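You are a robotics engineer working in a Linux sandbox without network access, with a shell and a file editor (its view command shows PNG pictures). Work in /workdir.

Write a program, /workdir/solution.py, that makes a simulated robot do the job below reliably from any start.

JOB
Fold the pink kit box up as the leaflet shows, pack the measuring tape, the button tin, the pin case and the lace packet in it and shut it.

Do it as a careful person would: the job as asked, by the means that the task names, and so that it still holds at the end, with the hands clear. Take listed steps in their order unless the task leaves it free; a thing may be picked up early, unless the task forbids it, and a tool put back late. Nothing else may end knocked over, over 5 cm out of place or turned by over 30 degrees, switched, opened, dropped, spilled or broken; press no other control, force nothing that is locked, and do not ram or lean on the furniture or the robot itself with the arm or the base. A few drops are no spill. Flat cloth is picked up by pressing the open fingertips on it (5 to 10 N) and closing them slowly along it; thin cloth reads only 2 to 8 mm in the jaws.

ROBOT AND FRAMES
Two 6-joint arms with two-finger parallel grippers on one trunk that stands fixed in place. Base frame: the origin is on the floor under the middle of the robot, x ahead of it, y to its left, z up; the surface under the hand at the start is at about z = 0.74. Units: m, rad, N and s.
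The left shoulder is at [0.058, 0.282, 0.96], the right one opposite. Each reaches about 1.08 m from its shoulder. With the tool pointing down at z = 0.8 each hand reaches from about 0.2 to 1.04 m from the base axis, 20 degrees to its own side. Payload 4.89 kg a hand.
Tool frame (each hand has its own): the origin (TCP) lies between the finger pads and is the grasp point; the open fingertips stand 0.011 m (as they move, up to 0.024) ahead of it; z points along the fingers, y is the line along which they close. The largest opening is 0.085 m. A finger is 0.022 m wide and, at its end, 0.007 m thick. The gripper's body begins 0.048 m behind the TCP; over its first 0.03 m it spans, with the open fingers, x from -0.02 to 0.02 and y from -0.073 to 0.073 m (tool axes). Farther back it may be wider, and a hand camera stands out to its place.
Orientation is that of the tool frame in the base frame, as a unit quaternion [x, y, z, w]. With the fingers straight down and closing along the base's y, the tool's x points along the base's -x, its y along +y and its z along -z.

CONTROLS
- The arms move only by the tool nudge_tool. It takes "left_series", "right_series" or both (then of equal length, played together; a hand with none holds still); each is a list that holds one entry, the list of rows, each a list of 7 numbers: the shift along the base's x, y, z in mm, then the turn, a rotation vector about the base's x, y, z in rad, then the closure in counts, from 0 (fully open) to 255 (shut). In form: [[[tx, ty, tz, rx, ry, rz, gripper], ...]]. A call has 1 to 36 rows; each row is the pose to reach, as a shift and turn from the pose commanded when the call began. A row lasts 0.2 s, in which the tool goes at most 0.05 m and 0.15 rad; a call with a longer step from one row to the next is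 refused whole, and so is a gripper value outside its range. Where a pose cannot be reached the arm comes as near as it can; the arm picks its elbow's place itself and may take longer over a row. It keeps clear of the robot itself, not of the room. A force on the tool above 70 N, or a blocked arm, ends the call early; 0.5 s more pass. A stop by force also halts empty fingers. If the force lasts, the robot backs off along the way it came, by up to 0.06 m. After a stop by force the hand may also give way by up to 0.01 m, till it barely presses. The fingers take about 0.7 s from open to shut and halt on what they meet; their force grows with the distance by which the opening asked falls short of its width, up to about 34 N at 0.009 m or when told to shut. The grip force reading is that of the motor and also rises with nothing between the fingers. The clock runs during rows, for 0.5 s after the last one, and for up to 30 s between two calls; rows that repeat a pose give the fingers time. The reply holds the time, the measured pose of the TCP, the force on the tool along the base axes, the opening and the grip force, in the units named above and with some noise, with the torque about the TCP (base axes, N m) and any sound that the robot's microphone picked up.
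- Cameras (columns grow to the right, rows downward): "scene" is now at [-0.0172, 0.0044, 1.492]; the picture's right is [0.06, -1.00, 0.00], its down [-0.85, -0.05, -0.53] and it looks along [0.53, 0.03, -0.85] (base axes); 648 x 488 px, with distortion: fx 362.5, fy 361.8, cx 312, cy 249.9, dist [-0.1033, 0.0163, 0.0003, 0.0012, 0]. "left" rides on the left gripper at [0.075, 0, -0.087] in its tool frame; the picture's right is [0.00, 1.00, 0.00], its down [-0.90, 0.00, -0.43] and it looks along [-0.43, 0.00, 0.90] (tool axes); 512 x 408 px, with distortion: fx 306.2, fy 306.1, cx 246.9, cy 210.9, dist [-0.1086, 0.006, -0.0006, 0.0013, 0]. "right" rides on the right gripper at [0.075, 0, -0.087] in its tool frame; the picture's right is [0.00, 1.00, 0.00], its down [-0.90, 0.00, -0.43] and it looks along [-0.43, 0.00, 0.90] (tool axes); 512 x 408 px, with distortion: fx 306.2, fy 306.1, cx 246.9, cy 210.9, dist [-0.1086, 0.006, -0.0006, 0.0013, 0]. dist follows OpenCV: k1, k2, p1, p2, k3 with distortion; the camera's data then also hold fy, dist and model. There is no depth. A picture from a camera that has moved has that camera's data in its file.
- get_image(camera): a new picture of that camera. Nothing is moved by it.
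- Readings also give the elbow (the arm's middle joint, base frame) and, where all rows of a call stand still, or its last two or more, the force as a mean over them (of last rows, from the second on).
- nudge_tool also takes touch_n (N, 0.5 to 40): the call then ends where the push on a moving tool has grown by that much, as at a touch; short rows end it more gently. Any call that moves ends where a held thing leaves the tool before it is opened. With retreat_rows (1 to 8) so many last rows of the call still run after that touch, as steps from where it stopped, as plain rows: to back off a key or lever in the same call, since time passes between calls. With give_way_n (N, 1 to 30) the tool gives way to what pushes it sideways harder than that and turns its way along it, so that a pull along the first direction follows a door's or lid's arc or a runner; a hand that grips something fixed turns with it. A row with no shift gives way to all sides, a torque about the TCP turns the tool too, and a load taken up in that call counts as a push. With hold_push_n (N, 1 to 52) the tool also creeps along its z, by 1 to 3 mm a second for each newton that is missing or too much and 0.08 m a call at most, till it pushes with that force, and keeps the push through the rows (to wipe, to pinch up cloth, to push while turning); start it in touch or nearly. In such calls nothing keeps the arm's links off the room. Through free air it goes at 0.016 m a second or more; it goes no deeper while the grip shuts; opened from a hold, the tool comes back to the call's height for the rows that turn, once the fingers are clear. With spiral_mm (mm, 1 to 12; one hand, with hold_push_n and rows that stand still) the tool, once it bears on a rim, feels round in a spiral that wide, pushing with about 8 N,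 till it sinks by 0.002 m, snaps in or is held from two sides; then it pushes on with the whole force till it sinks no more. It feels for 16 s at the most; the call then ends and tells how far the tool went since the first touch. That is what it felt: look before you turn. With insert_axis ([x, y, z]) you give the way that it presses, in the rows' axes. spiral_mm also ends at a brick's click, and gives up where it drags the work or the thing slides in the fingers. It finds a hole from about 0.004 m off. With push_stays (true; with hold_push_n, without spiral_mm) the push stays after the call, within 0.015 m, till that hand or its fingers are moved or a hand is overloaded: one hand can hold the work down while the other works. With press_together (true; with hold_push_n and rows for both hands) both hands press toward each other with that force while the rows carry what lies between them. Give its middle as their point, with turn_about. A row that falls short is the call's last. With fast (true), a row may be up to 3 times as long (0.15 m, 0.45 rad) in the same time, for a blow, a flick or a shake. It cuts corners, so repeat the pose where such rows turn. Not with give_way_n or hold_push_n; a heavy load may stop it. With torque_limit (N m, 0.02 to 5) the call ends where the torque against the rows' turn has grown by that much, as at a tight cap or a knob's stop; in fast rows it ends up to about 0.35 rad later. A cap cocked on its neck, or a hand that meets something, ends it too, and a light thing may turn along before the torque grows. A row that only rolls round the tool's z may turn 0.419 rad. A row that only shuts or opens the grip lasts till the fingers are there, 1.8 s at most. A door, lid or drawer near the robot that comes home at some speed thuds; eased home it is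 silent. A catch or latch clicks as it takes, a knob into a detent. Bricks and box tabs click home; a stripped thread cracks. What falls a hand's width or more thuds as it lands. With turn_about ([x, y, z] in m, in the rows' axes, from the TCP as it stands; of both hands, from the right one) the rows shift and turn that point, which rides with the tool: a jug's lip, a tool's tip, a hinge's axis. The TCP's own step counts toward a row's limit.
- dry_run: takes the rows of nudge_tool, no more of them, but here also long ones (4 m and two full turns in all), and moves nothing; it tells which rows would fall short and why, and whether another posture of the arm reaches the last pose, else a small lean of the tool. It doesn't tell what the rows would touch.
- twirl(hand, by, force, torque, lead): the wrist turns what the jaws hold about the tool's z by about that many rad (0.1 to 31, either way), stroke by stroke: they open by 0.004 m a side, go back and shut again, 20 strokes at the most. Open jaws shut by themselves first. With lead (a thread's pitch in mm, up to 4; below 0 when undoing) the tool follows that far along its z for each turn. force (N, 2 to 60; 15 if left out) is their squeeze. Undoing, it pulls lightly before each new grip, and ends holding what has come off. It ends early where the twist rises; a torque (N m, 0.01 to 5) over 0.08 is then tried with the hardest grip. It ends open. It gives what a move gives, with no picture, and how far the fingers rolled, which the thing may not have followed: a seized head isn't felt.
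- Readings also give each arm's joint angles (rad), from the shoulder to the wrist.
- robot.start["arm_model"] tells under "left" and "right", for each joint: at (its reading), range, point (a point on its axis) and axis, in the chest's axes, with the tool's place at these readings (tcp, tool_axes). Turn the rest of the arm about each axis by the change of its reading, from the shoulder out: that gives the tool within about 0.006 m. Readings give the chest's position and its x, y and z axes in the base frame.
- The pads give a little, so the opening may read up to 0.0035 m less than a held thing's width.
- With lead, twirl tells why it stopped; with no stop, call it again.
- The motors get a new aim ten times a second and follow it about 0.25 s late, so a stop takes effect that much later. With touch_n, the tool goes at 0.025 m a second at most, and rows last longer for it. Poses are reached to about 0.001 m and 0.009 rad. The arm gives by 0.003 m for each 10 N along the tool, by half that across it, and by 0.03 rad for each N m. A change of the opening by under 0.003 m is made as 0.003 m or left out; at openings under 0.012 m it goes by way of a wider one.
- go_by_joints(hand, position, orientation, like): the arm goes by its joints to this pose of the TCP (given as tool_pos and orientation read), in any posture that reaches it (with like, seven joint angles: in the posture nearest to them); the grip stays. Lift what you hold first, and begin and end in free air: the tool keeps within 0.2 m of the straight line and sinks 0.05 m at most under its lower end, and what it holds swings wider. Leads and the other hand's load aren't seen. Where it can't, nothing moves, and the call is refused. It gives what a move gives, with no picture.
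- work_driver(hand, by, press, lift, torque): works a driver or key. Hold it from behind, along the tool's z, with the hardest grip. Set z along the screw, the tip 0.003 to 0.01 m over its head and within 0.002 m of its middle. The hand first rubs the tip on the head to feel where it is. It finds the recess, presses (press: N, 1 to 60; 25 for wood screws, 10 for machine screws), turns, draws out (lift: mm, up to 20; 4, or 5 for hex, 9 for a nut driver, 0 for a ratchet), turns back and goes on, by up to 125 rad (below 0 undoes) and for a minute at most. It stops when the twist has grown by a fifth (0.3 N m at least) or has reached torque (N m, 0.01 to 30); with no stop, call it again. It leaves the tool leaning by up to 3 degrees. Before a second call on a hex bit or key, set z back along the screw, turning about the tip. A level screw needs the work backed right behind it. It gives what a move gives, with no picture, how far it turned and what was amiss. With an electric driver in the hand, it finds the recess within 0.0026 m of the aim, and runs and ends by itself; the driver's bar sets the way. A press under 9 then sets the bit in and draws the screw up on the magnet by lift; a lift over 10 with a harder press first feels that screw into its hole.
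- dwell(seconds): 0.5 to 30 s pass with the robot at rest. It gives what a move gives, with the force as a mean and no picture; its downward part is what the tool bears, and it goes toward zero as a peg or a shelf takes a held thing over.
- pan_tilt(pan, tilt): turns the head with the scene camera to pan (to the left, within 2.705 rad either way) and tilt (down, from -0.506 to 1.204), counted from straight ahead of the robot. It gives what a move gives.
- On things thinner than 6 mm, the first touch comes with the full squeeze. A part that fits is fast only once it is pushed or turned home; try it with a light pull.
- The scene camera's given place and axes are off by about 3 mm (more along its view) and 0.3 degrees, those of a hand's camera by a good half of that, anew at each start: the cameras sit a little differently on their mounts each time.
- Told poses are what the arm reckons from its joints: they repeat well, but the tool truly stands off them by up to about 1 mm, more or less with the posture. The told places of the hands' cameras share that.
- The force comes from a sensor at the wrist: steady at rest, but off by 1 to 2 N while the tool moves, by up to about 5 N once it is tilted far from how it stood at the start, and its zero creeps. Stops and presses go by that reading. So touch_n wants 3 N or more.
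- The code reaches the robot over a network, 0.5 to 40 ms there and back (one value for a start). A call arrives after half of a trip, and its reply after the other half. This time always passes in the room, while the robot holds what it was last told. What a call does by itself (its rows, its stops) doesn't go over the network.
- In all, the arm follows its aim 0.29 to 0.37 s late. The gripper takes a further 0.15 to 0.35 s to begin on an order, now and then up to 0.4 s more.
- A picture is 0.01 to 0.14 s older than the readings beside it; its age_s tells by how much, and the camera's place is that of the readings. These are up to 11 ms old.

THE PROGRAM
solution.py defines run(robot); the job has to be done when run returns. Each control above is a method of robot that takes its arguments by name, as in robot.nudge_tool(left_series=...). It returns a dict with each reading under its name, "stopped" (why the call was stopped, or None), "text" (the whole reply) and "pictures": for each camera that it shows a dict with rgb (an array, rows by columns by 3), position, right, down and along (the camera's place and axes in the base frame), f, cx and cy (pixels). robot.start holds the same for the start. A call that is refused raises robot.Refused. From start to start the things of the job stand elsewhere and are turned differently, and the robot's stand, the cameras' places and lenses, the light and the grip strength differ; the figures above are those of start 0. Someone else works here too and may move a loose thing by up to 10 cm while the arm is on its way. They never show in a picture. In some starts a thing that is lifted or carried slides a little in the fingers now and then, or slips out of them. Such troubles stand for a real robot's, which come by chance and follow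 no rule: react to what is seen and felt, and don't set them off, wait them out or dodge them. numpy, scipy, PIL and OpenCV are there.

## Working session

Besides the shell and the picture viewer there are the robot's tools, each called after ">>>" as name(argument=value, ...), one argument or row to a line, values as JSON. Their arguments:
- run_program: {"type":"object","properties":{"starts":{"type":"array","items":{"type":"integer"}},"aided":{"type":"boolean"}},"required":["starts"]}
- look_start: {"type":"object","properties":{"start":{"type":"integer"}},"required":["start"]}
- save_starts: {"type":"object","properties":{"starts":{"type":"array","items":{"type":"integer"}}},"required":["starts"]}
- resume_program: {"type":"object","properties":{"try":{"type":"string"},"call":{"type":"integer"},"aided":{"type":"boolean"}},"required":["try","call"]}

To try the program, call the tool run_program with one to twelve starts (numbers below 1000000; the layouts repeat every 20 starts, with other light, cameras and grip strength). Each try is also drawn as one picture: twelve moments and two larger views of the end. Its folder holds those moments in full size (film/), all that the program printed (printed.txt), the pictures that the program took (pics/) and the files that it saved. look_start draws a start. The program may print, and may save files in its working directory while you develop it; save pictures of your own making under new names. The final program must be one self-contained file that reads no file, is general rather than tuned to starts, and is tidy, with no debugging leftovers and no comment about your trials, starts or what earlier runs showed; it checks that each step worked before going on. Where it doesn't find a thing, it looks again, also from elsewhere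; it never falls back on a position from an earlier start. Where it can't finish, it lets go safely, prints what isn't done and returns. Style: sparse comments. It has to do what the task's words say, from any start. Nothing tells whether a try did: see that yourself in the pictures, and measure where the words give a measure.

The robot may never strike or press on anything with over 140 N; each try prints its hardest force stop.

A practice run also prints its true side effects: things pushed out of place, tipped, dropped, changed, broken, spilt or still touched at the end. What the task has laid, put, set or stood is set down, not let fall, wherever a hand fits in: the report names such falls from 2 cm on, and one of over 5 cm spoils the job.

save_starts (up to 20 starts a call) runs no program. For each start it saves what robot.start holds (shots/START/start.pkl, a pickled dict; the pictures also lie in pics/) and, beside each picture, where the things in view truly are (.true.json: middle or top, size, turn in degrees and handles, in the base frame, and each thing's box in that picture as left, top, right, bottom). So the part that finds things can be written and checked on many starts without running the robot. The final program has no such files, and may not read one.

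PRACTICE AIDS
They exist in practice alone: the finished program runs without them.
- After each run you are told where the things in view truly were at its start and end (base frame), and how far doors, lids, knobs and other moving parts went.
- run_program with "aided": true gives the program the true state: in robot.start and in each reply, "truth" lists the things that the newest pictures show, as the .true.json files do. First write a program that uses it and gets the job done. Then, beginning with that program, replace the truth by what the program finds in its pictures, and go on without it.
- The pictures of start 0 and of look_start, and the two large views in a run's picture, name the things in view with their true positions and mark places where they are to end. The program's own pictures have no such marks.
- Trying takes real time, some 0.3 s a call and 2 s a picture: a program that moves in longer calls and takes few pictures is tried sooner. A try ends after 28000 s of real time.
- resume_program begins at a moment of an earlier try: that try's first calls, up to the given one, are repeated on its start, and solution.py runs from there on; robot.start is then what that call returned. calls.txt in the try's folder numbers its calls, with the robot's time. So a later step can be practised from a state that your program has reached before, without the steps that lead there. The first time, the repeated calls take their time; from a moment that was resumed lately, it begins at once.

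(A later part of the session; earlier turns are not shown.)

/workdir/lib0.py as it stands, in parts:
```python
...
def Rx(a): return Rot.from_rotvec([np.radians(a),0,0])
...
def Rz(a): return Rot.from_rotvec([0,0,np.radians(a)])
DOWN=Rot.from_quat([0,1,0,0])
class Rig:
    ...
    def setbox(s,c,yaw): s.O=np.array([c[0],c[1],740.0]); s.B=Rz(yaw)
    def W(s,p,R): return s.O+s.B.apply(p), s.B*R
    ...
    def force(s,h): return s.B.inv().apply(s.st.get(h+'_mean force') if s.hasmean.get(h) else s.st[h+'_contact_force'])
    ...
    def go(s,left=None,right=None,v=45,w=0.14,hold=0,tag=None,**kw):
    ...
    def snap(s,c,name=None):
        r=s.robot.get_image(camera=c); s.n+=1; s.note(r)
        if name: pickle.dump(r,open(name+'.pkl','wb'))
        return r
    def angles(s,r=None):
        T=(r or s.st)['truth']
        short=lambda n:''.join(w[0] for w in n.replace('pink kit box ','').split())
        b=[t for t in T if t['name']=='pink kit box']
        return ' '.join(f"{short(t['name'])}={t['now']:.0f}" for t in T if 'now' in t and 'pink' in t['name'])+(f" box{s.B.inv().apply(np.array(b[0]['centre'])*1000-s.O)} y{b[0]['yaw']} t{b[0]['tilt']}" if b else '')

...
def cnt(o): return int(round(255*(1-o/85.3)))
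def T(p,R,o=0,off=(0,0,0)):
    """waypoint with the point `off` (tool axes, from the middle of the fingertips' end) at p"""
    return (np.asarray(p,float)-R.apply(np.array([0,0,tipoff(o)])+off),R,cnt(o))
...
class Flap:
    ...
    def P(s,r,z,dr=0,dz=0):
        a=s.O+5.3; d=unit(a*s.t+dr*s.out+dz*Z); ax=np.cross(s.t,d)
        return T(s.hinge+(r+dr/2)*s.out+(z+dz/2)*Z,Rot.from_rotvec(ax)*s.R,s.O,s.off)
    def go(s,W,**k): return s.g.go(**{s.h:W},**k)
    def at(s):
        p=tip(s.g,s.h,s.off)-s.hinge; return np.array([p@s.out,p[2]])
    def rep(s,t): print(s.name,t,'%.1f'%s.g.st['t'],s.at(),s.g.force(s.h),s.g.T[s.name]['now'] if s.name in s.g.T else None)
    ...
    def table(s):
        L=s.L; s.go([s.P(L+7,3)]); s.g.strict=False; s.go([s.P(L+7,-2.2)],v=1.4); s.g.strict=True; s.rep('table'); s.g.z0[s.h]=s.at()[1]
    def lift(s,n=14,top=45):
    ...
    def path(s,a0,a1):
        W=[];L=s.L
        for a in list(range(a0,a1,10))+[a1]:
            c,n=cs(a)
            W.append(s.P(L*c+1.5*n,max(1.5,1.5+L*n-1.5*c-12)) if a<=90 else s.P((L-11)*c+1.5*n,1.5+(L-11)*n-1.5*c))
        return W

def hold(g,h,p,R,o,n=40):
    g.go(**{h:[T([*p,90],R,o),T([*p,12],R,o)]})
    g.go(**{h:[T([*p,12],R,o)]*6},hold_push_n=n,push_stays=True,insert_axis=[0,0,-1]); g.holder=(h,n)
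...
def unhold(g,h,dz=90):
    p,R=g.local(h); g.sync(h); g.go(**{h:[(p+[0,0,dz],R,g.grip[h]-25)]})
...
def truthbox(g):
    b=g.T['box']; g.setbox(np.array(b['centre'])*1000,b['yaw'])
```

View /workdir/pics/leaf.png

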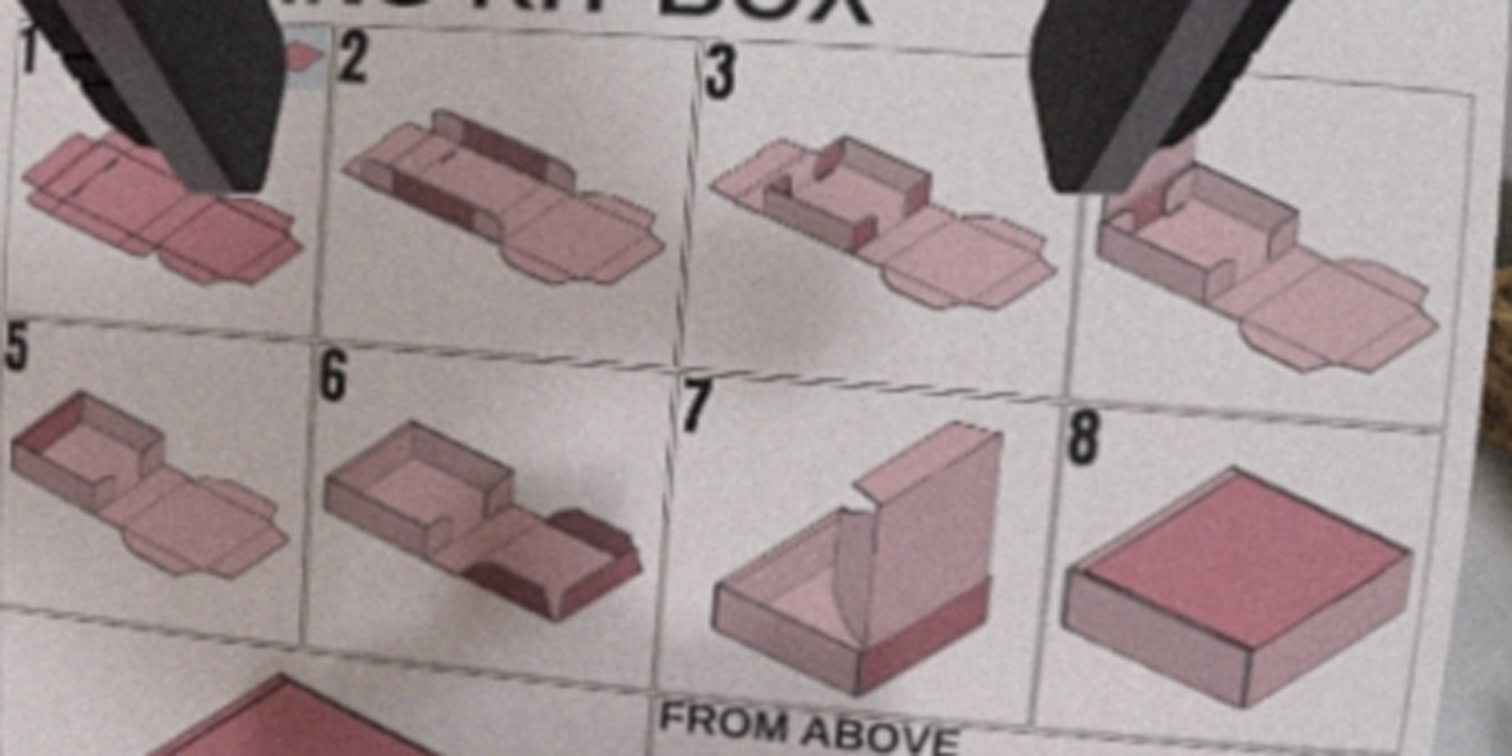

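View /workdir/runs/033_start0/film.png

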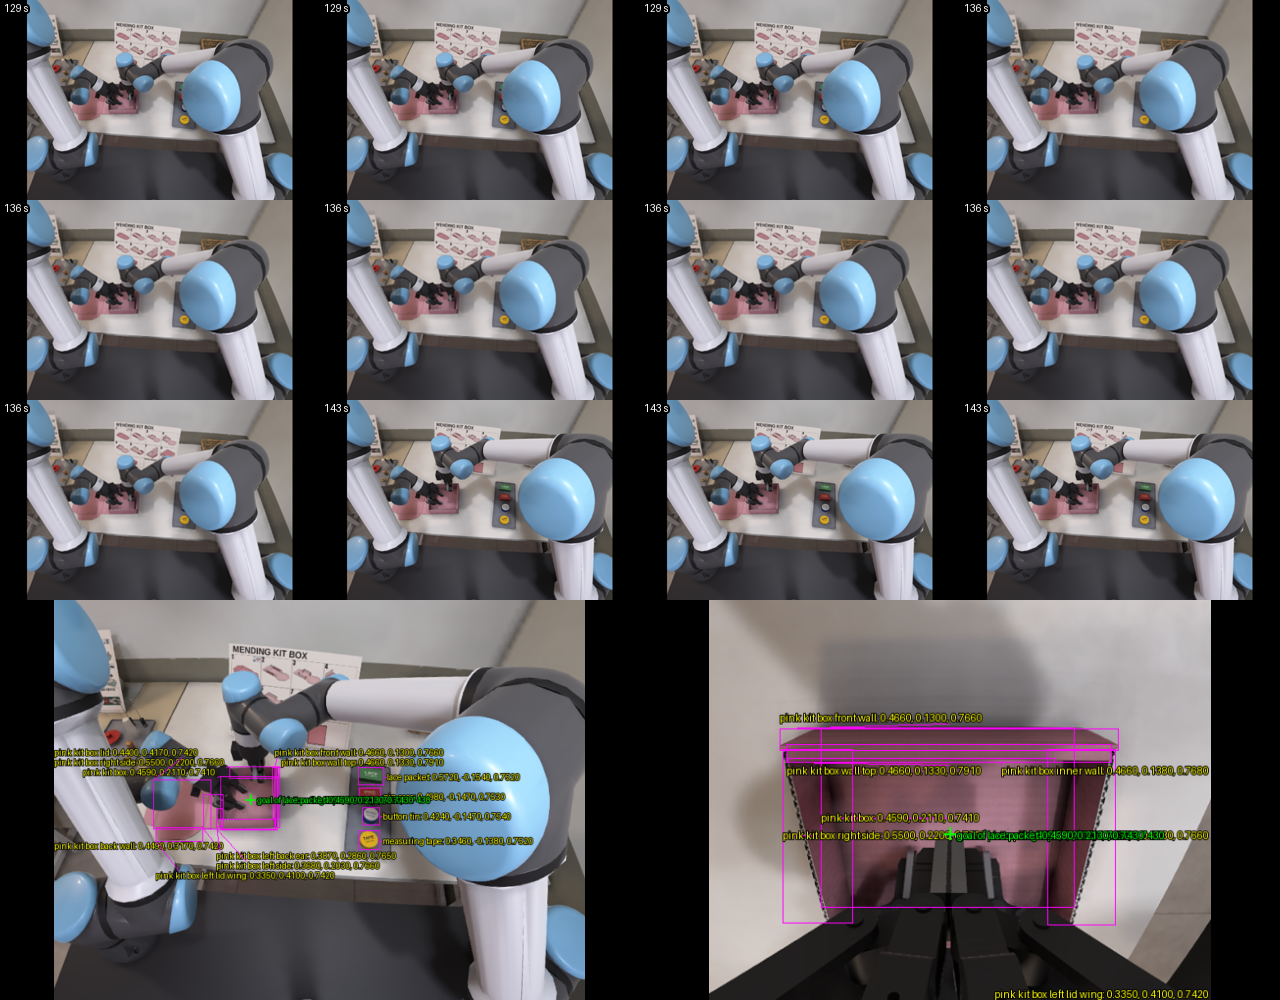

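View /workdir/pics/box.png

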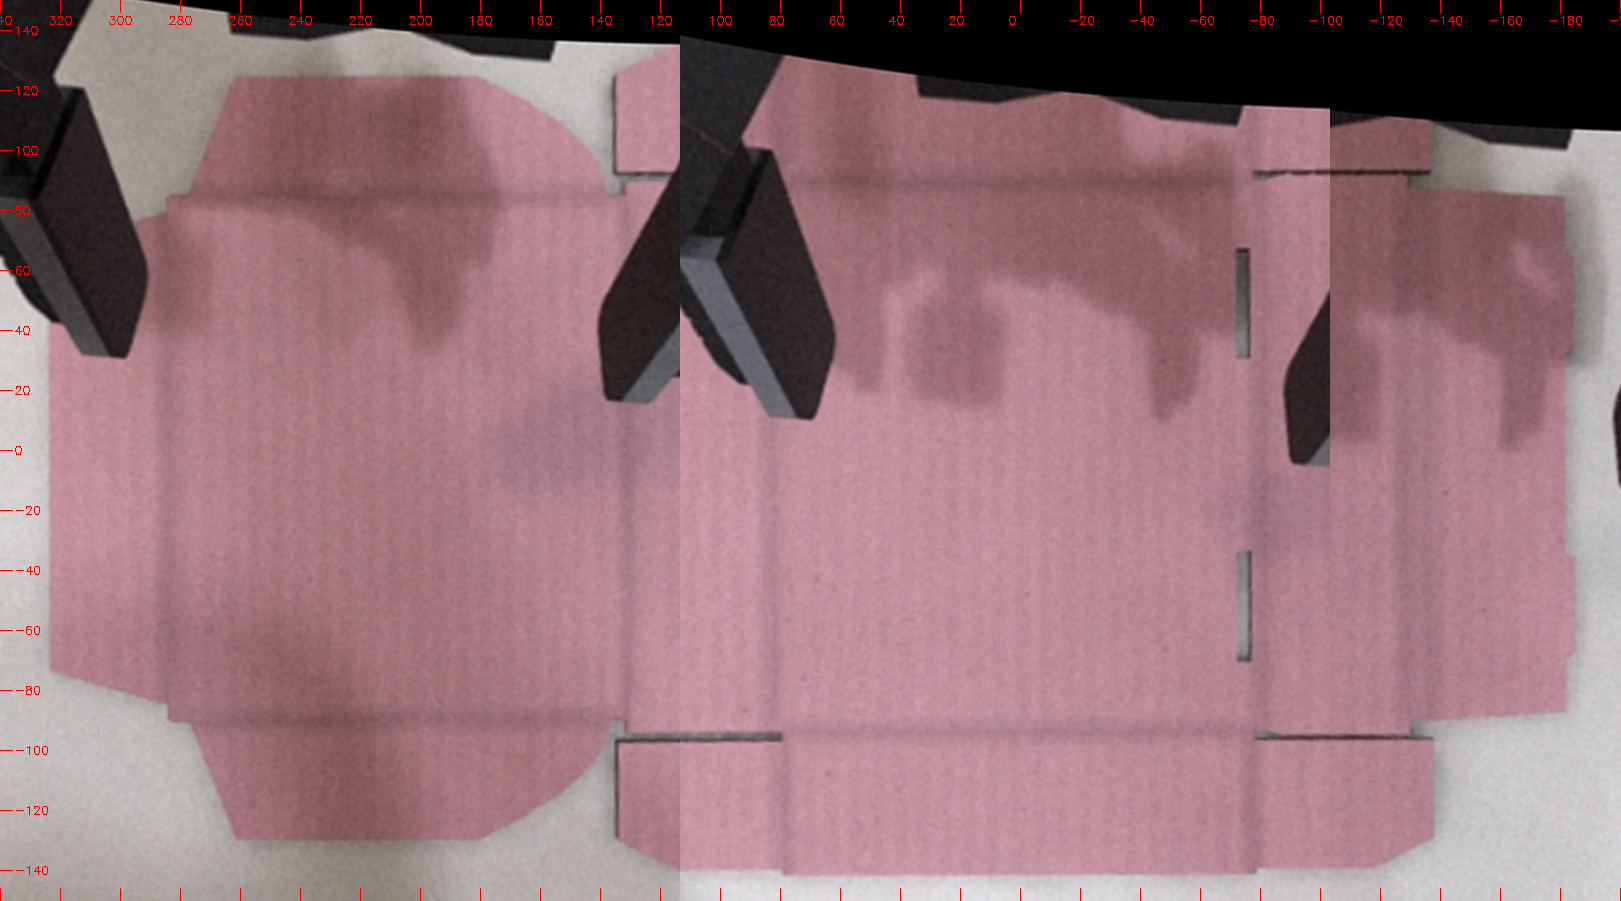

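```bash
cd /workdir; cp e.py e_tab.py; cat > e.py <<'EOF'
def run(robot):
    g=Rig(robot); g.setbox([457.5,212],5.0); g.grip={'left':cnt(50),'right':255}; g.holder=('left',40)
    f=Flap(g,'right','front wall',(0,-182),(0,-1),100.5,Rz(90)*DOWN); f.O=0
    g.cmd['right']=g.W(*f.P(-36-0.8,19)[:2]); f.rep('start')
    f.go([f.P(r,z) for r,z in [(-44,17),(-50,9),(-51,5),(-45,5),(-42,5),(-39,5.5),(-36,6),(-33,6.5),(-30,7),(-27,7)]],v=3)
    for r,z in [(-24,7),(-21,7),(-19,7),(-17,7),(-15,7)]:
        f.go([f.P(r,z)],v=3); f.rep('roll %d'%g.n); A=g.angles(); print(A[:50],A[-30:],g.st['left_contact_force'])
        if g.T['wall top']['now']>82 and g.T['inner wall']['now']>82: break
    f.go([f.P(-45,10),f.P(-45,100)]); print(g.angles())
    unhold(g,'left'); truthbox(g)
    RH=Rx(35)*Rz(90)*DOWN
    g.go(left=[T([0,120,150],Rx(-15)*Rz(-60)*DOWN,40),T([-135,232,100],DOWN,40)])
    g.go(right=[T([0,160,120],RH,60)])
    hold(g,'right',(0,160),RH,60,40); print('held',g.n)
    for name,sg in [('left lid wing',-1),('right lid wing',1)]:
        f=Flap(g,'left',name,(sg*127.5,230),(sg,0),40,DOWN)
        f.go([f.P(47,70)])
        if sg<0: f.table()
        f.lift()
        f.go(f.path(91,168),v=10,hold=20); f.rep('over')
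        f.go(f.path(70,168)[::-2]+[f.P(25,70)],v=20); f.rep('rest'); print(g.n,g.angles())
    RF=Rz(-90)*DOWN
    g.go(left=[T([0,345,80],RF,40)])
    unhold(g,'right',30)
    g.go(right=[T([0,205,30],RH,60),T([0,205,12],RH,60)])
    g.go(right=[T([0,205,12],RH,60)]*6,hold_push_n=40,push_stays=True,insert_axis=[0,0,-1]); print('held',g.n)
    f=Flap(g,'left','lid flap',(0,323),(0,1),40,RF)
    f.table(); f.lift(n=15)
    f.go(f.path(91,175),v=10,hold=20); f.rep('over')
    f.go(f.path(70,175)[::-2]+[f.P(25,70)],v=20); f.rep('rest'); print(g.n,g.angles())
EOF
cat lib0.py e.py > solution.py
```

```text
(no output)
```

>>> resume_program(
  try="030_start0",
  call=57,
  aided=true,
)

```text
start 0: the program ran to its end; ended at 183 s after 32 calls; force stops 0; side effects: kit box lid is still touched; picture: runs/034_start0/film.png
truly, at the start (base frame, m): pink kit box middle [0.457, 0.212, 0.741], turned 5.0 degrees; measuring tape middle [0.346, -0.138, 0.752], turned -74.0 degrees; pink kit box inside top [0.456, 0.214, 0.743], turned 5.0 degrees; button tin middle [0.424, -0.147, 0.754], turned -102.0 degrees; pin case middle [0.498, -0.147, 0.753], turned -90.0 degrees; lace packet middle [0.572, -0.154, 0.752], turned -97.0 degrees; pink kit box right side middle [0.572, 0.222, 0.741], turned to 0.0 degrees (shut 90.0, open 0.0); pink kit box right back ear middle [0.562, 0.327, 0.741], turned to 0.0 degrees (shut 90.0, open 0.0); box leaflet middle [0.796, 0.115, 0.873], turned -98.0 degrees; pink kit box right front ear middle [0.581, 0.115, 0.741], turned to -0.0 degrees (shut 90.0, open 0.0); pink kit box right lid wing middle [0.543, 0.43, 0.741], turned to 0.0 degrees (shut 90.0, open 0.0); folded yellow t-shirt middle [0.612,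 -0.445, 0.771], turned -89.0 degrees; pink kit box back wall middle [0.447, 0.317, 0.741], turned to -0.0 degrees (shut 90.0, open 0.0); notions tray middle [0.46, -0.146, 0.745], turned -94.0 degrees; folded yellow t-shirt middle [0.622, -0.441, 0.75], turned -91.0 degrees; pink kit box front wall middle [0.466, 0.107, 0.741], turned to -0.0 degrees (shut 90.0, open 0.0)
truly, at the end (base frame, m): pink kit box middle [0.459, 0.21, 0.742], turned 5.0 degrees; pink kit box inside top [0.459, 0.212, 0.743], turned 5.0 degrees; pink kit box back wall middle [0.45, 0.316, 0.741], turned to -0.2 degrees (shut 90.0, open 0.0); pink kit box left lid wing middle [0.337, 0.41, 0.742], turned to 0.5 degrees (shut 90.0, open 0.0); pink kit box lid middle [0.442, 0.416, 0.741], turned to 0.2 degrees (shut 90.0, open 0.0); pink kit box left back ear middle [0.387, 0.285, 0.766], turned to 84.8 degrees (shut 90.0, open 0.0); pink kit box right back ear middle [0.518, 0.296, 0.767], turned to 84.9 degrees (shut 90.0, open 0.0); pink kit box right lid wing middle [0.547, 0.427, 0.742], turned to 0.4 degrees (shut 90.0, open 0.0); pink kit box lid flap middle [0.434, 0.511, 0.741], turned to 0.0 degrees (shut 90.0, open 0.0); pink kit box left side middle [0.367, 0.203, 0.766], turned to 88.1 degrees (shut 90.0, open 0.0); pink kit box right side middle [0.551, 0.218, 0.766], turned to 86.8 degrees (shut 90.0, open 0.0); pink kit box inner wall middle [0.466, 0.124, 0.79], turned to 62.7 degrees (shut 90.0, open 0.0); pink kit box front wall middle [0.467, 0.114, 0.76], turned to 51.3 degrees (shut 90.0, open 0.0); pink kit box wall top middle [0.468, 0.1, 0.782], turned to 54.1 degrees (shut 90.0, open 0.0); crank grip middle [0.648, 0.675, 0.762], turned -90.0 degrees; winding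 cone middle [0.708, 0.687, 0.786], turned -90.0 degrees
truly, parts that move: pink kit box right side turns from 90 (shut) to 0 (open) degrees: 0 at the start, 0 to 90.1 on the way, 86.8 at the end; pink kit box right back ear turns from 90 (shut) to 0 (open) degrees: 0 at the start, 0 to 85 on the way, 84.9 at the end; pink kit box right front ear turns from 90 (shut) to 0 (open) degrees: -0 at the start, -0 to -0 on the way, -0 at the end; pink kit box right lid wing turns from 90 (shut) to 0 (open) degrees: 0 at the start, 0 to 0.4 on the way, 0.4 at the end; pink kit box back wall turns from 90 (shut) to 0 (open) degrees: -0 at the start, -0.2 to 0.3 on the way, -0.2 at the end; pink kit box front wall turns from 90 (shut) to 0 (open) degrees: -0 at the start, -0 to 89.6 on the way, 51.3 at the end; pink kit box inner wall turns from 90 (shut) to 0 (open) degrees: 61.8 at the start, 61.8 to 106.8 on the way, 62.7 at the end; pink kit box wall top turns from 90 (shut) to 0 (open) degrees: 97 at the start, 54.1 to 97 on the way, 54.1 at the end
front wall start 130.1 [-41.8  19.6] [ 0.7 12.5 -0.4] 88.7
front wall roll 2 136.6 [-30.7   7. ] [ 1.5 21.6 -0.1] 89.6
iw=106 fw=90 wt=70 bw=0 rbe=85 lbe=85 rs=90 ls=90  =0 box[ 1.3 -2.1  1. ] y5.0 t0 [-1.6, -9.0, 41.4]
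front wall roll 3 137.7 [-29.    6.9] [ 2.  26.9  0.1] 89.6
iw=106 fw=90 wt=70 bw=0 rbe=85 lbe=85 rs=90 ls=90  =0 box[ 1.2 -3.1  1. ] y5.0 t0 [-1.2, -14.4, 41.8]
front wall roll 4 138.6 [-27.8   7. ] [ 2.7 30.8 -0.2] 89.6
iw=107 fw=90 wt=70 bw=0 rbe=85 lbe=85 rs=90 ls=90  =0 box[ 1.1 -4.1  1. ] y5.0 t0 [-1.4, -17.9, 41.7]
front wall roll 5 139.4 [-27.1   6.9] [ 0.8 32.9 -0.7] 89.6
iw=107 fw=90 wt=70 bw=0 rbe=85 lbe=85 rs=90 ls=90  =0 box[ 1.1 -5.1  1. ] y5.0 t0 [-0.8, -20.1, 42.0]
front wall roll 6 140.3 [-25.6   7.1] [ 1.3 36.5  0.1] 89.6
iw=107 fw=90 wt=70 bw=0 rbe=85 lbe=85 rs=90 ls=90  =0 box[ 0.9 -7.1  1. ] y5.0 t0 [0.1, -24.0, 42.8]
bw=0 wt=70 rbe=85 lbe=85 rs=90 ls=90 iw=107 fw=90 l=-0 llw=0 box[ 1.1 -4.1  1. ] y5.0 t0
  SYNC 8 left 12.4 0.019
held 12
  ! 13 ['left hand out of reach, approached as far as the arm can: row 1 (row 1: the arm would meet the robot']
  SYNC 13 left 7.5 0.002
  ! 14 ['left hand out of reach, approached as far as the arm can: row 1 (row 1: the arm would meet the robot']
  SYNC 14 left 74.3 0.002
  ! 15 ['left hand out of reach, approached as far as the arm can: row 3 (row 3: the arm would meet the robot']
  ! 16 ['left hand out of reach, approached as far as the arm can: row 3 (row 3: the arm would meet the robot']
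  SYNC 16 left 79.5 0.002
left lid wing table 156.6 [45.4 77.3] [-0.5 -0.4  0.5] 0.4
left lid wing push 161.4 [35.8 77.5] [-1.1 -0.2  0.1] 0.5
left lid wing push 162.7 [31.7 77.7] [-1.  -0.4  0.4] 0.5
left lid wing push 164.0 [28.1 77.1] [-0.7 -0.7 -0.3] 0.5
left lid wing push 165.2 [23.7 77.3] [-0.8 -0.5  0.2] 0.5
left lid wing lift 168.9 [27.9 99.5] [-0.8 -0.4 -0.1] 0.5
  ! 24 ['left hand out of reach, approached as far as the arm can: row 2 (row 2: the arm would meet the robot']
  SYNC 24 left 22.8 0.004
left lid wing push 174.1 [36.9 77.7] [-0.8 -0.2  0.1] 0.5
left lid wing push 175.3 [32.5 77.7] [-0.8 -1.  -0.1] 0.5
left lid wing push 176.6 [28.7 77.6] [-0.6 -0.7  0.2] 0.5
left lid wing push 177.8 [24.5 77.6] [-0.8 -0.3  0.1] 0.5
left lid wing lift 181.5 [27.  99.9] [-0.6 -0.7 -0.5] 0.5
```

View /workdir/runs/034_start0/film.png

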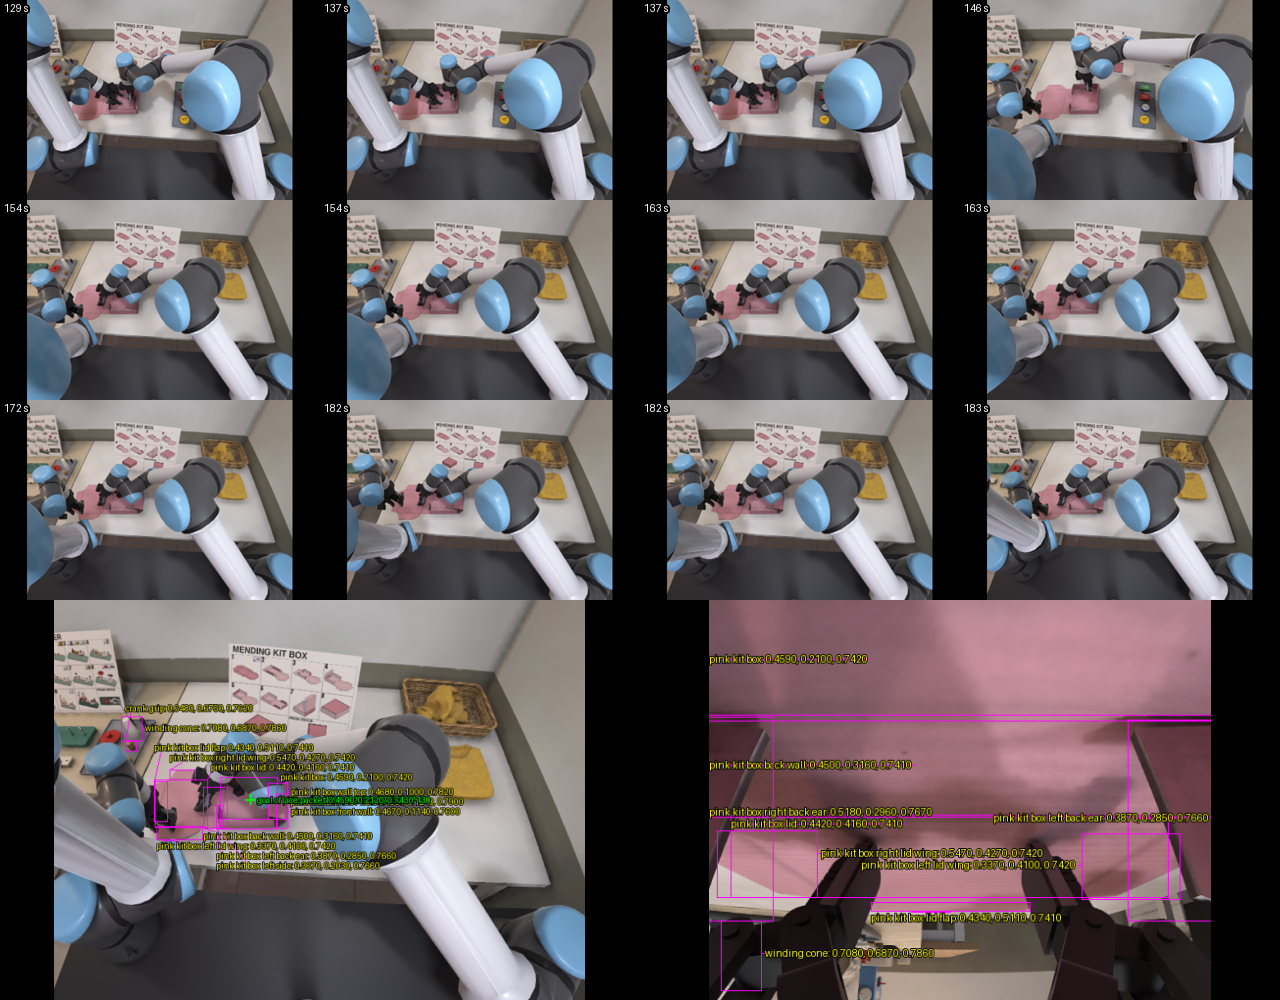

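```bash
cd /workdir; python3 -c "
import pickle
s=pickle.load(open('shots/0/start.pkl','rb'))
import json
print(json.dumps(s['arm_model'],default=str)[:3000])
"; cat runs/034_start0/calls.txt | tail -34
```

```text
{"left": {"at": [0.01379, 0.25115, 0.0, 1.64096, 1.89159, 1.57045, 0.01379], "range": [[-2.96706, 2.96706], [-1.65806, 1.95477], [0.0, 0.0], [0.03491, 2.86234], [-1.15192, 4.76475], [-2.96706, 2.96706], [-3.05433, 3.05433]], "point": [[0.06, 0.42, 0.0], [0.0581, 0.282, 0.0], [0.0581, 0.282, 0.0], [0.1655, 0.4115, 0.4117], [0.5374, 0.4064, 0.2879], [0.5357, 0.2794, 0.2879], [0.6356, 0.278, 0.1878]], "axis": [[0.0, 0.0, -1.0], [0.0138, 0.9999, 0.0], [0.0, 0.0, 0.0], [0.0138, 0.9999, 0.0], [-0.0138, -0.9999, 0.0], [0.9999, -0.0138, -0.0006], [0.0006, 0.0004, 1.0]], "slides": [false, false, false, false, false, false, false], "tcp": [0.6355, 0.2779, 0.0458], "tool_axes": [[-1.0, 0.0, 0.0006], [0.0, 1.0, -0.0004], [-0.0006, -0.0004, -1.0]]}, "right": {"at": [0.09844, 0.26756, 0.0, 1.59959, 1.86785, 1.5708, 0.09826], "range": [[-2.96706, 2.96706], [-1.65806, 1.95477], [0.0, 0.0], [0.03491, 2.86234], [-1.15192, 4.76475], [-2.96706, 2.96706], [-3.05433, 3.05433]], "point": [[0.06, -0.42, 0.0], [0.0464, -0.2827, 0.0], [0.0464, -0.2827, 0.0], [0.1711, -0.402, 0.4099], [0.5442, -0.3651, 0.2954], [0.5318, -0.2388, 0.2954], [0.6313, -0.2289, 0.1955]], "axis": [[0.0, 0.0, 1.0], [-0.0983, 0.9952, 0.0], [0.0, 0.0, 0.0], [-0.0983, 0.9952, 0.0], [0.0983, -0.9952, 0.0], [-0.9952, -0.0983, -0.0006], [0.0006, 0.0001, -1.0]], "slides": [false, false, false, false, false, false, false], "tcp": [0.6314, -0.2289, 0.0534], "tool_axes": [[-1.0, -0.0002, -0.0006], [-0.0002, 1.0, 0.0001], [0.0006, 0.0001, -1.0]]}}
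56 129.1 s nudge_tool
57 130.1 s nudge_tool
58 135.6 s nudge_tool
59 136.6 s nudge_tool
60 137.7 s nudge_tool
61 138.6 s nudge_tool
62 139.4 s nudge_tool
63 140.3 s nudge_tool
64 141.5 s nudge_tool
65 142.7 s nudge_tool
66 146.0 s nudge_tool
67 147.7 s nudge_tool
68 149.8 s nudge_tool
69 152.3 s nudge_tool
70 153.2 s nudge_tool
71 154.0 s nudge_tool
72 155.3 s nudge_tool
73 156.6 s nudge_tool
74 158.3 s nudge_tool
75 159.4 s nudge_tool
76 161.4 s nudge_tool
77 162.7 s nudge_tool
78 164.0 s nudge_tool
79 165.2 s nudge_tool
80 168.9 s nudge_tool
81 169.9 s nudge_tool
82 171.0 s nudge_tool
83 172.0 s nudge_tool
84 174.1 s nudge_tool
85 175.3 s nudge_tool
86 176.6 s nudge_tool
87 177.8 s nudge_tool
88 181.5 s nudge_tool
89 182.6 s nudge_tool
```

```bash
cd /workdir; cat lay.py tools.py; python3 lay.py
```

```text
import json,glob,numpy as np
for s in range(20):
    T={}
    for f in sorted(glob.glob(f'shots/{s}/pics/*.true.json')):
        d=json.load(open(f)); L=d if isinstance(d,list) else d.get('things',d)
        for t in L: T[t['name']]=t
    def f(n):
        t=T.get(n)
        if not t: return '-'
        c=t.get('centre',t.get('top')); return f"({c[0]:.3f},{c[1]:.3f},{c[2]:.3f}) {t.get('yaw')}"
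    print(s,'box',f('pink kit box'),'| tray',f('notions tray'),'| leaf',f('box leaflet'))
import pickle,cv2,numpy as np,json
def project(pic,P):
    P=np.asarray(P,float); d=P-np.asarray(pic['position'])
    z=d@np.asarray(pic['along']); x=d@np.asarray(pic['right'])/z; y=d@np.asarray(pic['down'])/z
    k1,k2,p1,p2,k3=pic['dist']; r2=x*x+y*y; r2c=np.minimum(r2,2.0); g=1+k1*r2c+k2*r2c**2
    xd=x*g+2*p1*x*y+p2*(r2+2*x*x); yd=y*g+p1*(r2+2*y*y)+2*p2*x*y
    return np.stack([pic['f']*xd+pic['cx'],pic['fy']*yd+pic['cy']],-1)
def rectify(pic,c,yaw,xr,yr,res,z):
    xs=np.arange(xr[1],xr[0],-res); ys=np.arange(yr[1],yr[0],-res)
    X,Y=np.meshgrid(xs,ys,indexing='ij'); ca,sa=np.cos(yaw),np.sin(yaw)
    P=np.stack([c[0]+ca*X-sa*Y,c[1]+sa*X+ca*Y,X*0+z],-1)
    uv=project(pic,P).astype(np.float32)
    return cv2.remap(pic['rgb'],uv[...,0],uv[...,1],cv2.INTER_CUBIC)
0 box (0.457,0.212,0.741) 5.0 | tray (0.460,-0.146,0.745) -94.0 | leaf (0.796,0.115,0.873) -98.0
1 box (0.393,0.154,0.741) 17.0 | tray (0.473,-0.149,0.745) -89.0 | leaf (0.697,0.197,0.873) -75.0
2 box (0.421,0.128,0.741) 0.0 | tray (0.414,-0.190,0.745) 90.0 | leaf (0.721,0.085,0.873) -100.0
3 box (0.458,0.141,0.741) -8.0 | tray (0.495,-0.184,0.745) 97.0 | leaf (0.878,0.009,0.873) -75.0
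4 box (0.455,0.122,0.741) 0.0 | tray - | leaf (0.699,0.117,0.873) -91.0
5 box (0.405,0.154,0.741) -3.0 | tray - | leaf (0.686,0.246,0.873) -98.0
6 box (0.525,0.062,0.741) 21.0 | tray (0.550,-0.264,0.745) -88.0 | leaf -
7 box (0.467,0.174,0.741) -18.0 | tray (0.568,-0.155,0.745) 96.0 | leaf (0.758,0.194,0.873) -100.0
8 box (0.330,0.087,0.741) 9.0 | tray - | leaf (0.739,0.104,0.873) -106.0
9 box (0.481,0.084,0.741) 13.0 | tray - | leaf (0.776,0.156,0.873) -97.0
10 box (0.468,0.227,0.741) 2.0 | tray - | leaf (0.740,0.207,0.873) -86.0
11 box (0.468,0.151,0.741) 32.0 | tray - | leaf (0.779,0.222,0.873) -80.0
12 box (0.419,0.101,0.741) 25.0 | tray (0.447,-0.243,0.745) 95.0 | leaf (0.749,0.095,0.873) -98.0
13 box (0.393,0.189,0.741) -11.0 | tray (0.466,-0.157,0.745) 98.0 | leaf (0.673,0.167,0.873) -85.0
14 box (0.524,0.149,0.741) -13.0 | tray (0.638,-0.190,0.745) 109.0 | leaf (0.825,0.213,0.873) -89.0
15 box (0.516,0.092,0.741) -26.0 | tray (0.557,-0.185,0.745) -88.0 | leaf -
16 box (0.569,0.108,0.741) 37.0 | tray (0.598,-0.168,0.745) 89.0 | leaf (0.902,0.043,0.873) -86.0
17 box (0.395,0.151,0.741) -15.0 | tray (0.458,-0.139,0.745) -87.0 | leaf (0.795,0.125,0.873) -97.0
18 box (0.475,0.097,0.741) 3.0 | tray - | leaf (0.833,0.072,0.873) -70.0
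19 box (0.395,0.185,0.741) 17.0 | tray (0.541,-0.142,0.745) -87.0 | leaf (0.729,0.177,0.873) -99.0
```

View /workdir/pics/all0.png

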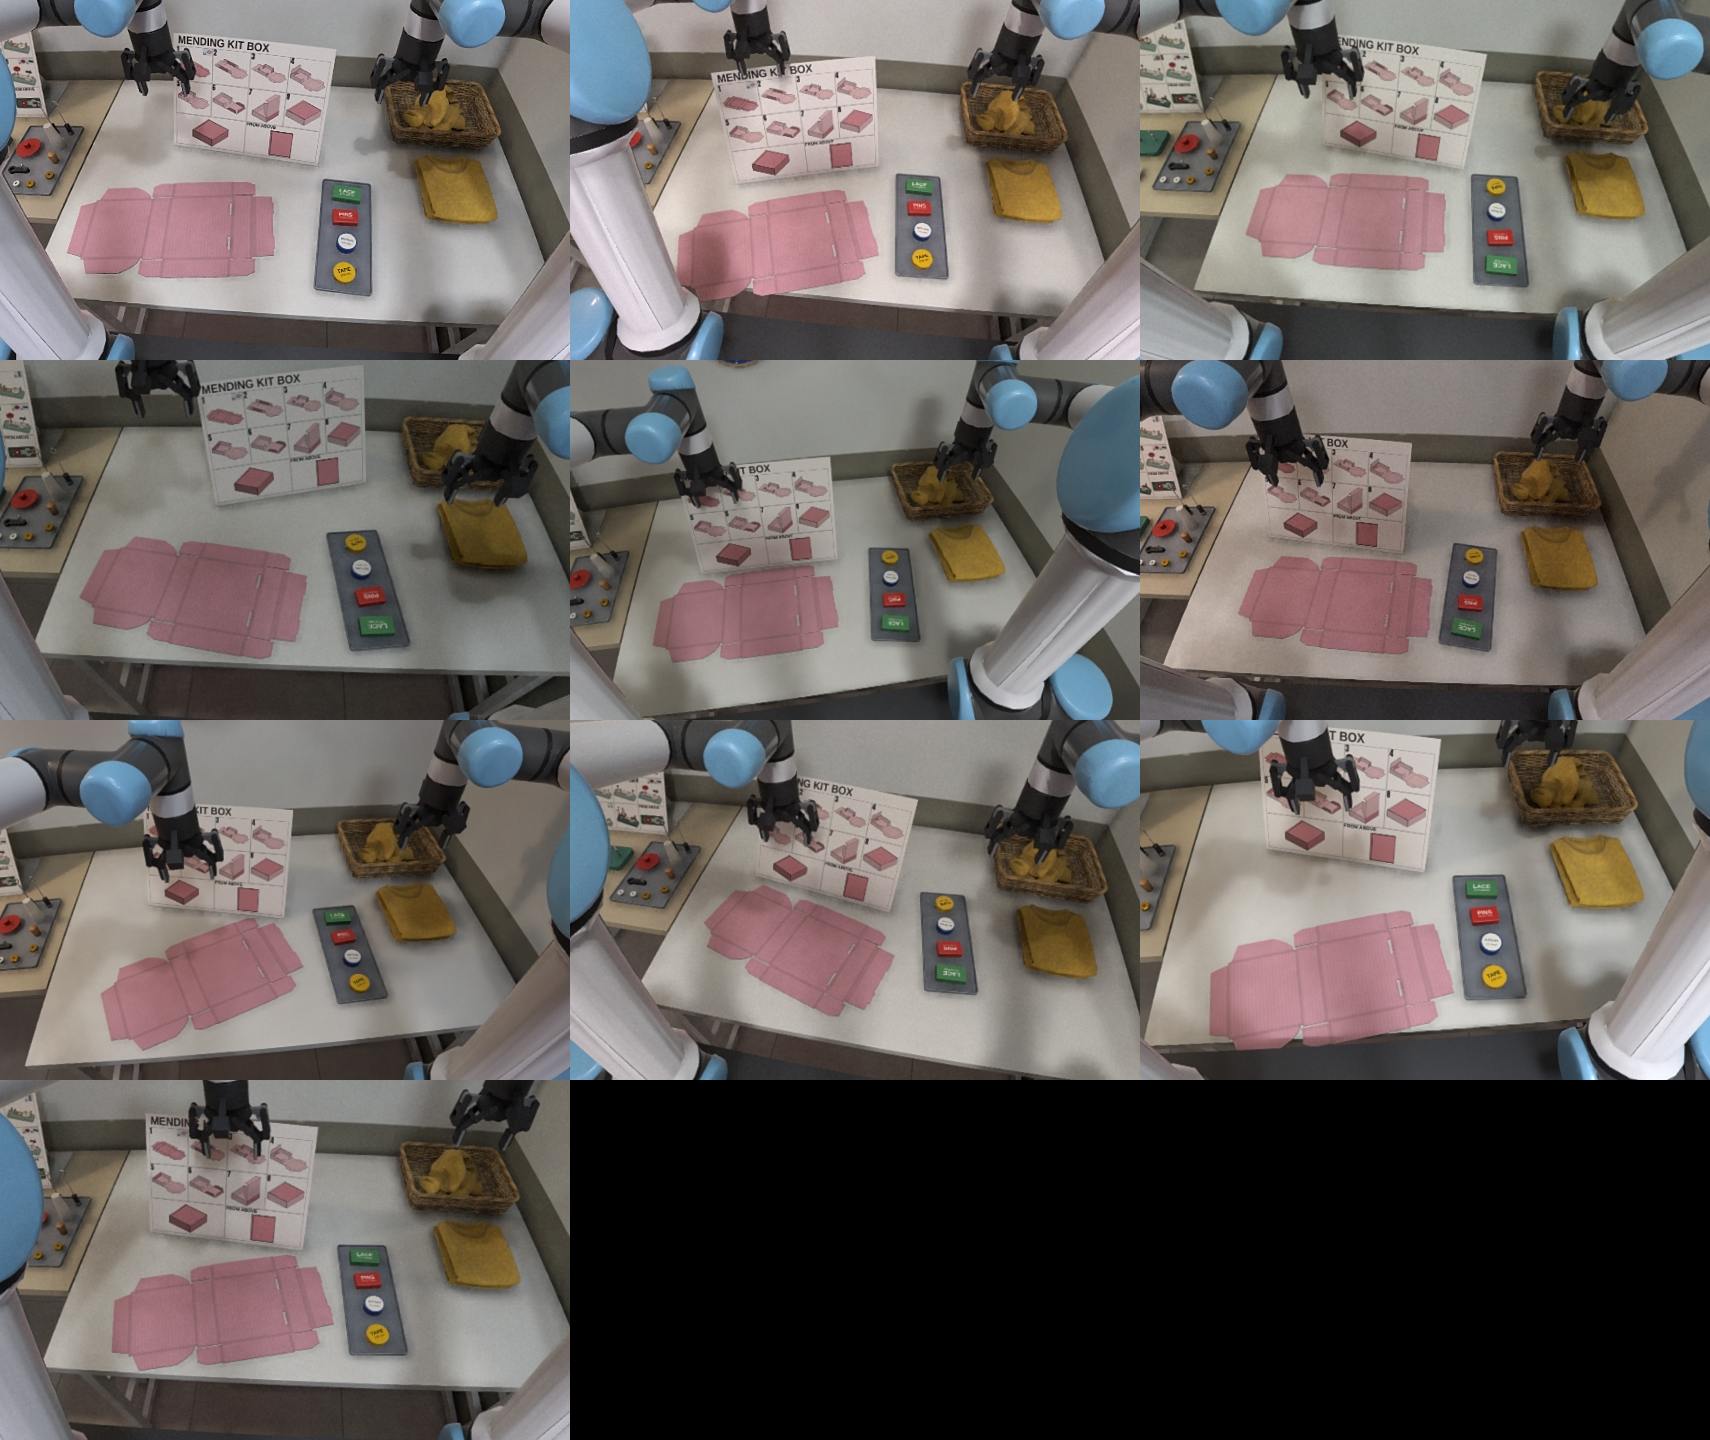

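```bash
cd /workdir; cp e.py e_wings.py; cat > e.py <<'EOF'
def run(robot):
    g=Rig(robot); g.setbox([457.5,212],5.0); g.grip={'left':cnt(50),'right':255}; g.holder=('left',40)
    f=Flap(g,'right','front wall',(0,-182),(0,-1),100.5,Rz(90)*DOWN); f.O=0
    g.cmd['right']=g.W(*f.P(-36-0.8,19)[:2]); f.rep('start')
    def ang(t): print(t,g.n,[g.T[k]['now'] for k in ('front wall','wall top','inner wall')],f.at(),g.force('right'),g.st['left_contact_force'])
    f.go([f.P(r,z) for r,z in [(-44,17),(-50,9),(-51,5),(-45,5),(-42,5),(-39,5.5),(-36,6),(-33,6.5),(-30,7),(-27,7)]],v=3); ang('push')
    f.go([f.P(-45,10),f.P(-45,80),f.P(-8,80)]); ang('up')
    r=g.snap('left','a'); print(g.angles()); 
    for t in r['truth']:
        if 'wall' in t['name']: print(t)
    for z in (58,54,52,50,48,46,44,42,40):
        f.go([f.P(-8,z)],v=4); ang('press')
        if g.T['wall top']['now']>84: break
    f.go([f.P(-8,80)]); ang('up')
    r=g.snap('left','b')
EOF
cat lib0.py e.py > solution.py
```

```text
(no output)
```

>>> resume_program(
  try="030_start0",
  call=57,
  aided=true,
)

```text
start 0: the program ran to its end; ended at 147 s after 14 calls; force stops 0; side effects: kit box is still touched; picture: runs/035_start0/film.png
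truly, at the start (base frame, m): pink kit box middle [0.457, 0.212, 0.741], turned 5.0 degrees; measuring tape middle [0.346, -0.138, 0.752], turned -74.0 degrees; pink kit box inside top [0.456, 0.214, 0.743], turned 5.0 degrees; button tin middle [0.424, -0.147, 0.754], turned -102.0 degrees; pin case middle [0.498, -0.147, 0.753], turned -90.0 degrees; lace packet middle [0.572, -0.154, 0.752], turned -97.0 degrees; pink kit box right side middle [0.572, 0.222, 0.741], turned to 0.0 degrees (shut 90.0, open 0.0); pink kit box right back ear middle [0.562, 0.327, 0.741], turned to 0.0 degrees (shut 90.0, open 0.0); box leaflet middle [0.796, 0.115, 0.873], turned -98.0 degrees; pink kit box right front ear middle [0.581, 0.115, 0.741], turned to -0.0 degrees (shut 90.0, open 0.0); pink kit box right lid wing middle [0.543, 0.43, 0.741], turned to 0.0 degrees (shut 90.0, open 0.0); folded yellow t-shirt middle [0.612, -0.445, 0.771], turned -89.0 degrees; pink kit box back wall middle [0.447, 0.317, 0.741], turned to -0.0 degrees (shut 90.0, open 0.0); notions tray middle [0.46, -0.146, 0.745], turned -94.0 degrees; folded yellow t-shirt middle [0.622, -0.441, 0.75], turned -91.0 degrees; pink kit box front wall middle [0.466, 0.107, 0.741], turned to -0.0 degrees (shut 90.0, open 0.0)
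truly, at the end (base frame, m): pink kit box middle [0.459, 0.211, 0.741], turned 5.0 degrees; measuring tape middle [0.346, -0.138, 0.752], turned -74.0 degrees; pink kit box inside top [0.459, 0.213, 0.743], turned 5.0 degrees; button tin middle [0.424, -0.147, 0.754], turned -102.0 degrees; pin case middle [0.498, -0.147, 0.753], turned -90.0 degrees; lace packet middle [0.572, -0.154, 0.752], turned -97.0 degrees; pink kit box wall top middle [0.466, 0.133, 0.791], turned to 70.1 degrees (shut 90.0, open 0.0); pink kit box inner wall middle [0.466, 0.138, 0.768], turned to 105.9 degrees (shut 90.0, open 0.0); pink kit box front wall middle [0.466, 0.13, 0.766], turned to 89.5 degrees (shut 90.0, open 0.0); pink kit box back wall middle [0.449, 0.317, 0.742], turned to 0.3 degrees (shut 90.0, open 0.0); pink kit box right back ear middle [0.517, 0.298, 0.766], turned to 85.0 degrees (shut 90.0, open 0.0); pink kit box left back ear middle [0.387, 0.286, 0.765], turned to 84.8 degrees (shut 90.0, open 0.0); pink kit box right side middle [0.551, 0.22, 0.766], turned to 88.3 degrees (shut 90.0, open 0.0); pink kit box left side middle [0.368, 0.203, 0.766], turned to 89.8 degrees (shut 90.0, open 0.0); pink kit box lid middle [0.44, 0.417, 0.742], turned to -0.3 degrees (shut 90.0, open 0.0); pink kit box right lid wing middle [0.545, 0.43, 0.742], turned to 0.0 degrees (shut 90.0, open 0.0)
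truly, parts that move: pink kit box right side turns from 90 (shut) to 0 (open) degrees: 0 at the start, 0 to 90.1 on the way, 88.3 at the end; pink kit box right back ear turns from 90 (shut) to 0 (open) degrees: 0 at the start, 0 to 85 on the way, 85 at the end; pink kit box right front ear turns from 90 (shut) to 0 (open) degrees: -0 at the start, -0 to -0 on the way, -0 at the end; pink kit box right lid wing turns from 90 (shut) to 0 (open) degrees: 0 at the start, 0 to 0 on the way, 0 at the end; pink kit box back wall turns from 90 (shut) to 0 (open) degrees: -0 at the start, -0 to 0.3 on the way, 0.3 at the end; pink kit box front wall turns from 90 (shut) to 0 (open) degrees: -0 at the start, -0 to 89.8 on the way, 89.5 at the end; pink kit box inner wall turns from 90 (shut) to 0 (open) degrees: 61.8 at the start, 61.8 to 106.4 on the way, 105.9 at the end; pink kit box wall top turns from 90 (shut) to 0 (open) degrees: 97 at the start, 70 to 97 on the way, 70.1 at the end
front wall start 130.1 [-41.8  19.6] [ 0.7 12.5 -0.4] 88.7
push 1 [89.6, 70.0, 106.4] [-31.4   7. ] [ 0.9 14.7 -0.1] [-2.0, -6.9, 41.0]
up 2 [89.6, 70.0, 106.3] [-7.6 80.1] [ 0.2 -0.1 -0.1] [-2.3, -5.1, 40.7]
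wt=70 iw=106 fw=90 bw=0 rbe=85 lbe=85 rs=90 ls=90 l=-0 llw=0 box[ 1.4 -1.1  1. ] y5.0 t0
{'name': 'pink kit box wall top', 'centre': [0.466, 0.133, 0.791], 'moves': 'turns', 'axis': [-1.0, -0.09, 0.0], 'pivot': [0.466, 0.129, 0.789], 'now': 70.0, 'shut_open': [90.0, 0.0]}
{'name': 'pink kit box inner wall', 'centre': [0.466, 0.137, 0.768], 'handles': [[0.465, 0.139, 0.753]], 'moves': 'turns', 'axis': [-1.0, -0.09, 0.0], 'pivot': [0.466, 0.136, 0.792], 'now': 106.3, 'shut_open': [90.0, 0.0]}
{'name': 'pink kit box front wall', 'centre': [0.466, 0.13, 0.766], 'moves': 'turns', 'axis': [-1.0, -0.09, 0.0], 'pivot': [0.466, 0.13, 0.741], 'now': 89.6, 'shut_open': [90.0, 0.0]}
{'name': 'pink kit box back wall', 'centre': [0.449, 0.316, 0.742], 'moves': 'turns', 'axis': [1.0, 0.09, 0.0], 'pivot': [0.451, 0.292, 0.741], 'now': 0.3, 'shut_open': [90.0, 0.0]}
press 4 [89.6, 70.0, 106.2] [-8.4 57.8] [0.  0.1 0.2] [-2.0, -7.4, 40.4]
press 5 [89.6, 70.0, 106.2] [-7.7 54. ] [0.2 0.1 0.1] [-2.2, -7.3, 40.6]
press 6 [89.6, 70.0, 106.2] [-7.6 52.9] [ 0.5 -0.   1.6] [-2.2, -7.1, 40.9]
press 7 [89.6, 70.0, 106.2] [-7.6 52.7] [ 0.4 -2.6  5.8] [-1.8, -7.0, 40.6]
press 8 [89.7, 70.0, 106.1] [-7.8 52.6] [-0.4 -3.4 10.4] [-1.8, -6.8, 40.5]
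press 9 [89.7, 70.0, 106.1] [-7.9 52.4] [-1.6 -4.4 15.3] [-1.8, -6.7, 40.0]
press 10 [89.7, 70.0, 106.1] [-7.9 52.4] [-1.9 -3.2 19. ] [-1.7, -6.6, 39.8]
press 11 [89.8, 70.0, 106.1] [-8.  52.3] [-3.3 -4.1 23.2] [-1.7, -6.1, 39.6]
press 12 [89.8, 70.0, 106.1] [-8.1 52.3] [-4.2 -5.3 28. ] [-1.7, -6.1, 39.4]
up 13 [89.5, 70.1, 105.9] [-8.  79.3] [0.  0.1 0.6] [-2.3, -5.9, 40.6]
```

```bash
cd /workdir; python3 -c "
import pickle,cv2
r=pickle.load(open('runs/035_start0/a.pkl','rb'))
p=r['pictures']['left']
cv2.imwrite('pics/a.png',cv2.resize(p['rgb'][...,::-1],None,fx=3,fy=3,interpolation=cv2.INTER_CUBIC))
"
```

```text
(no output)
```

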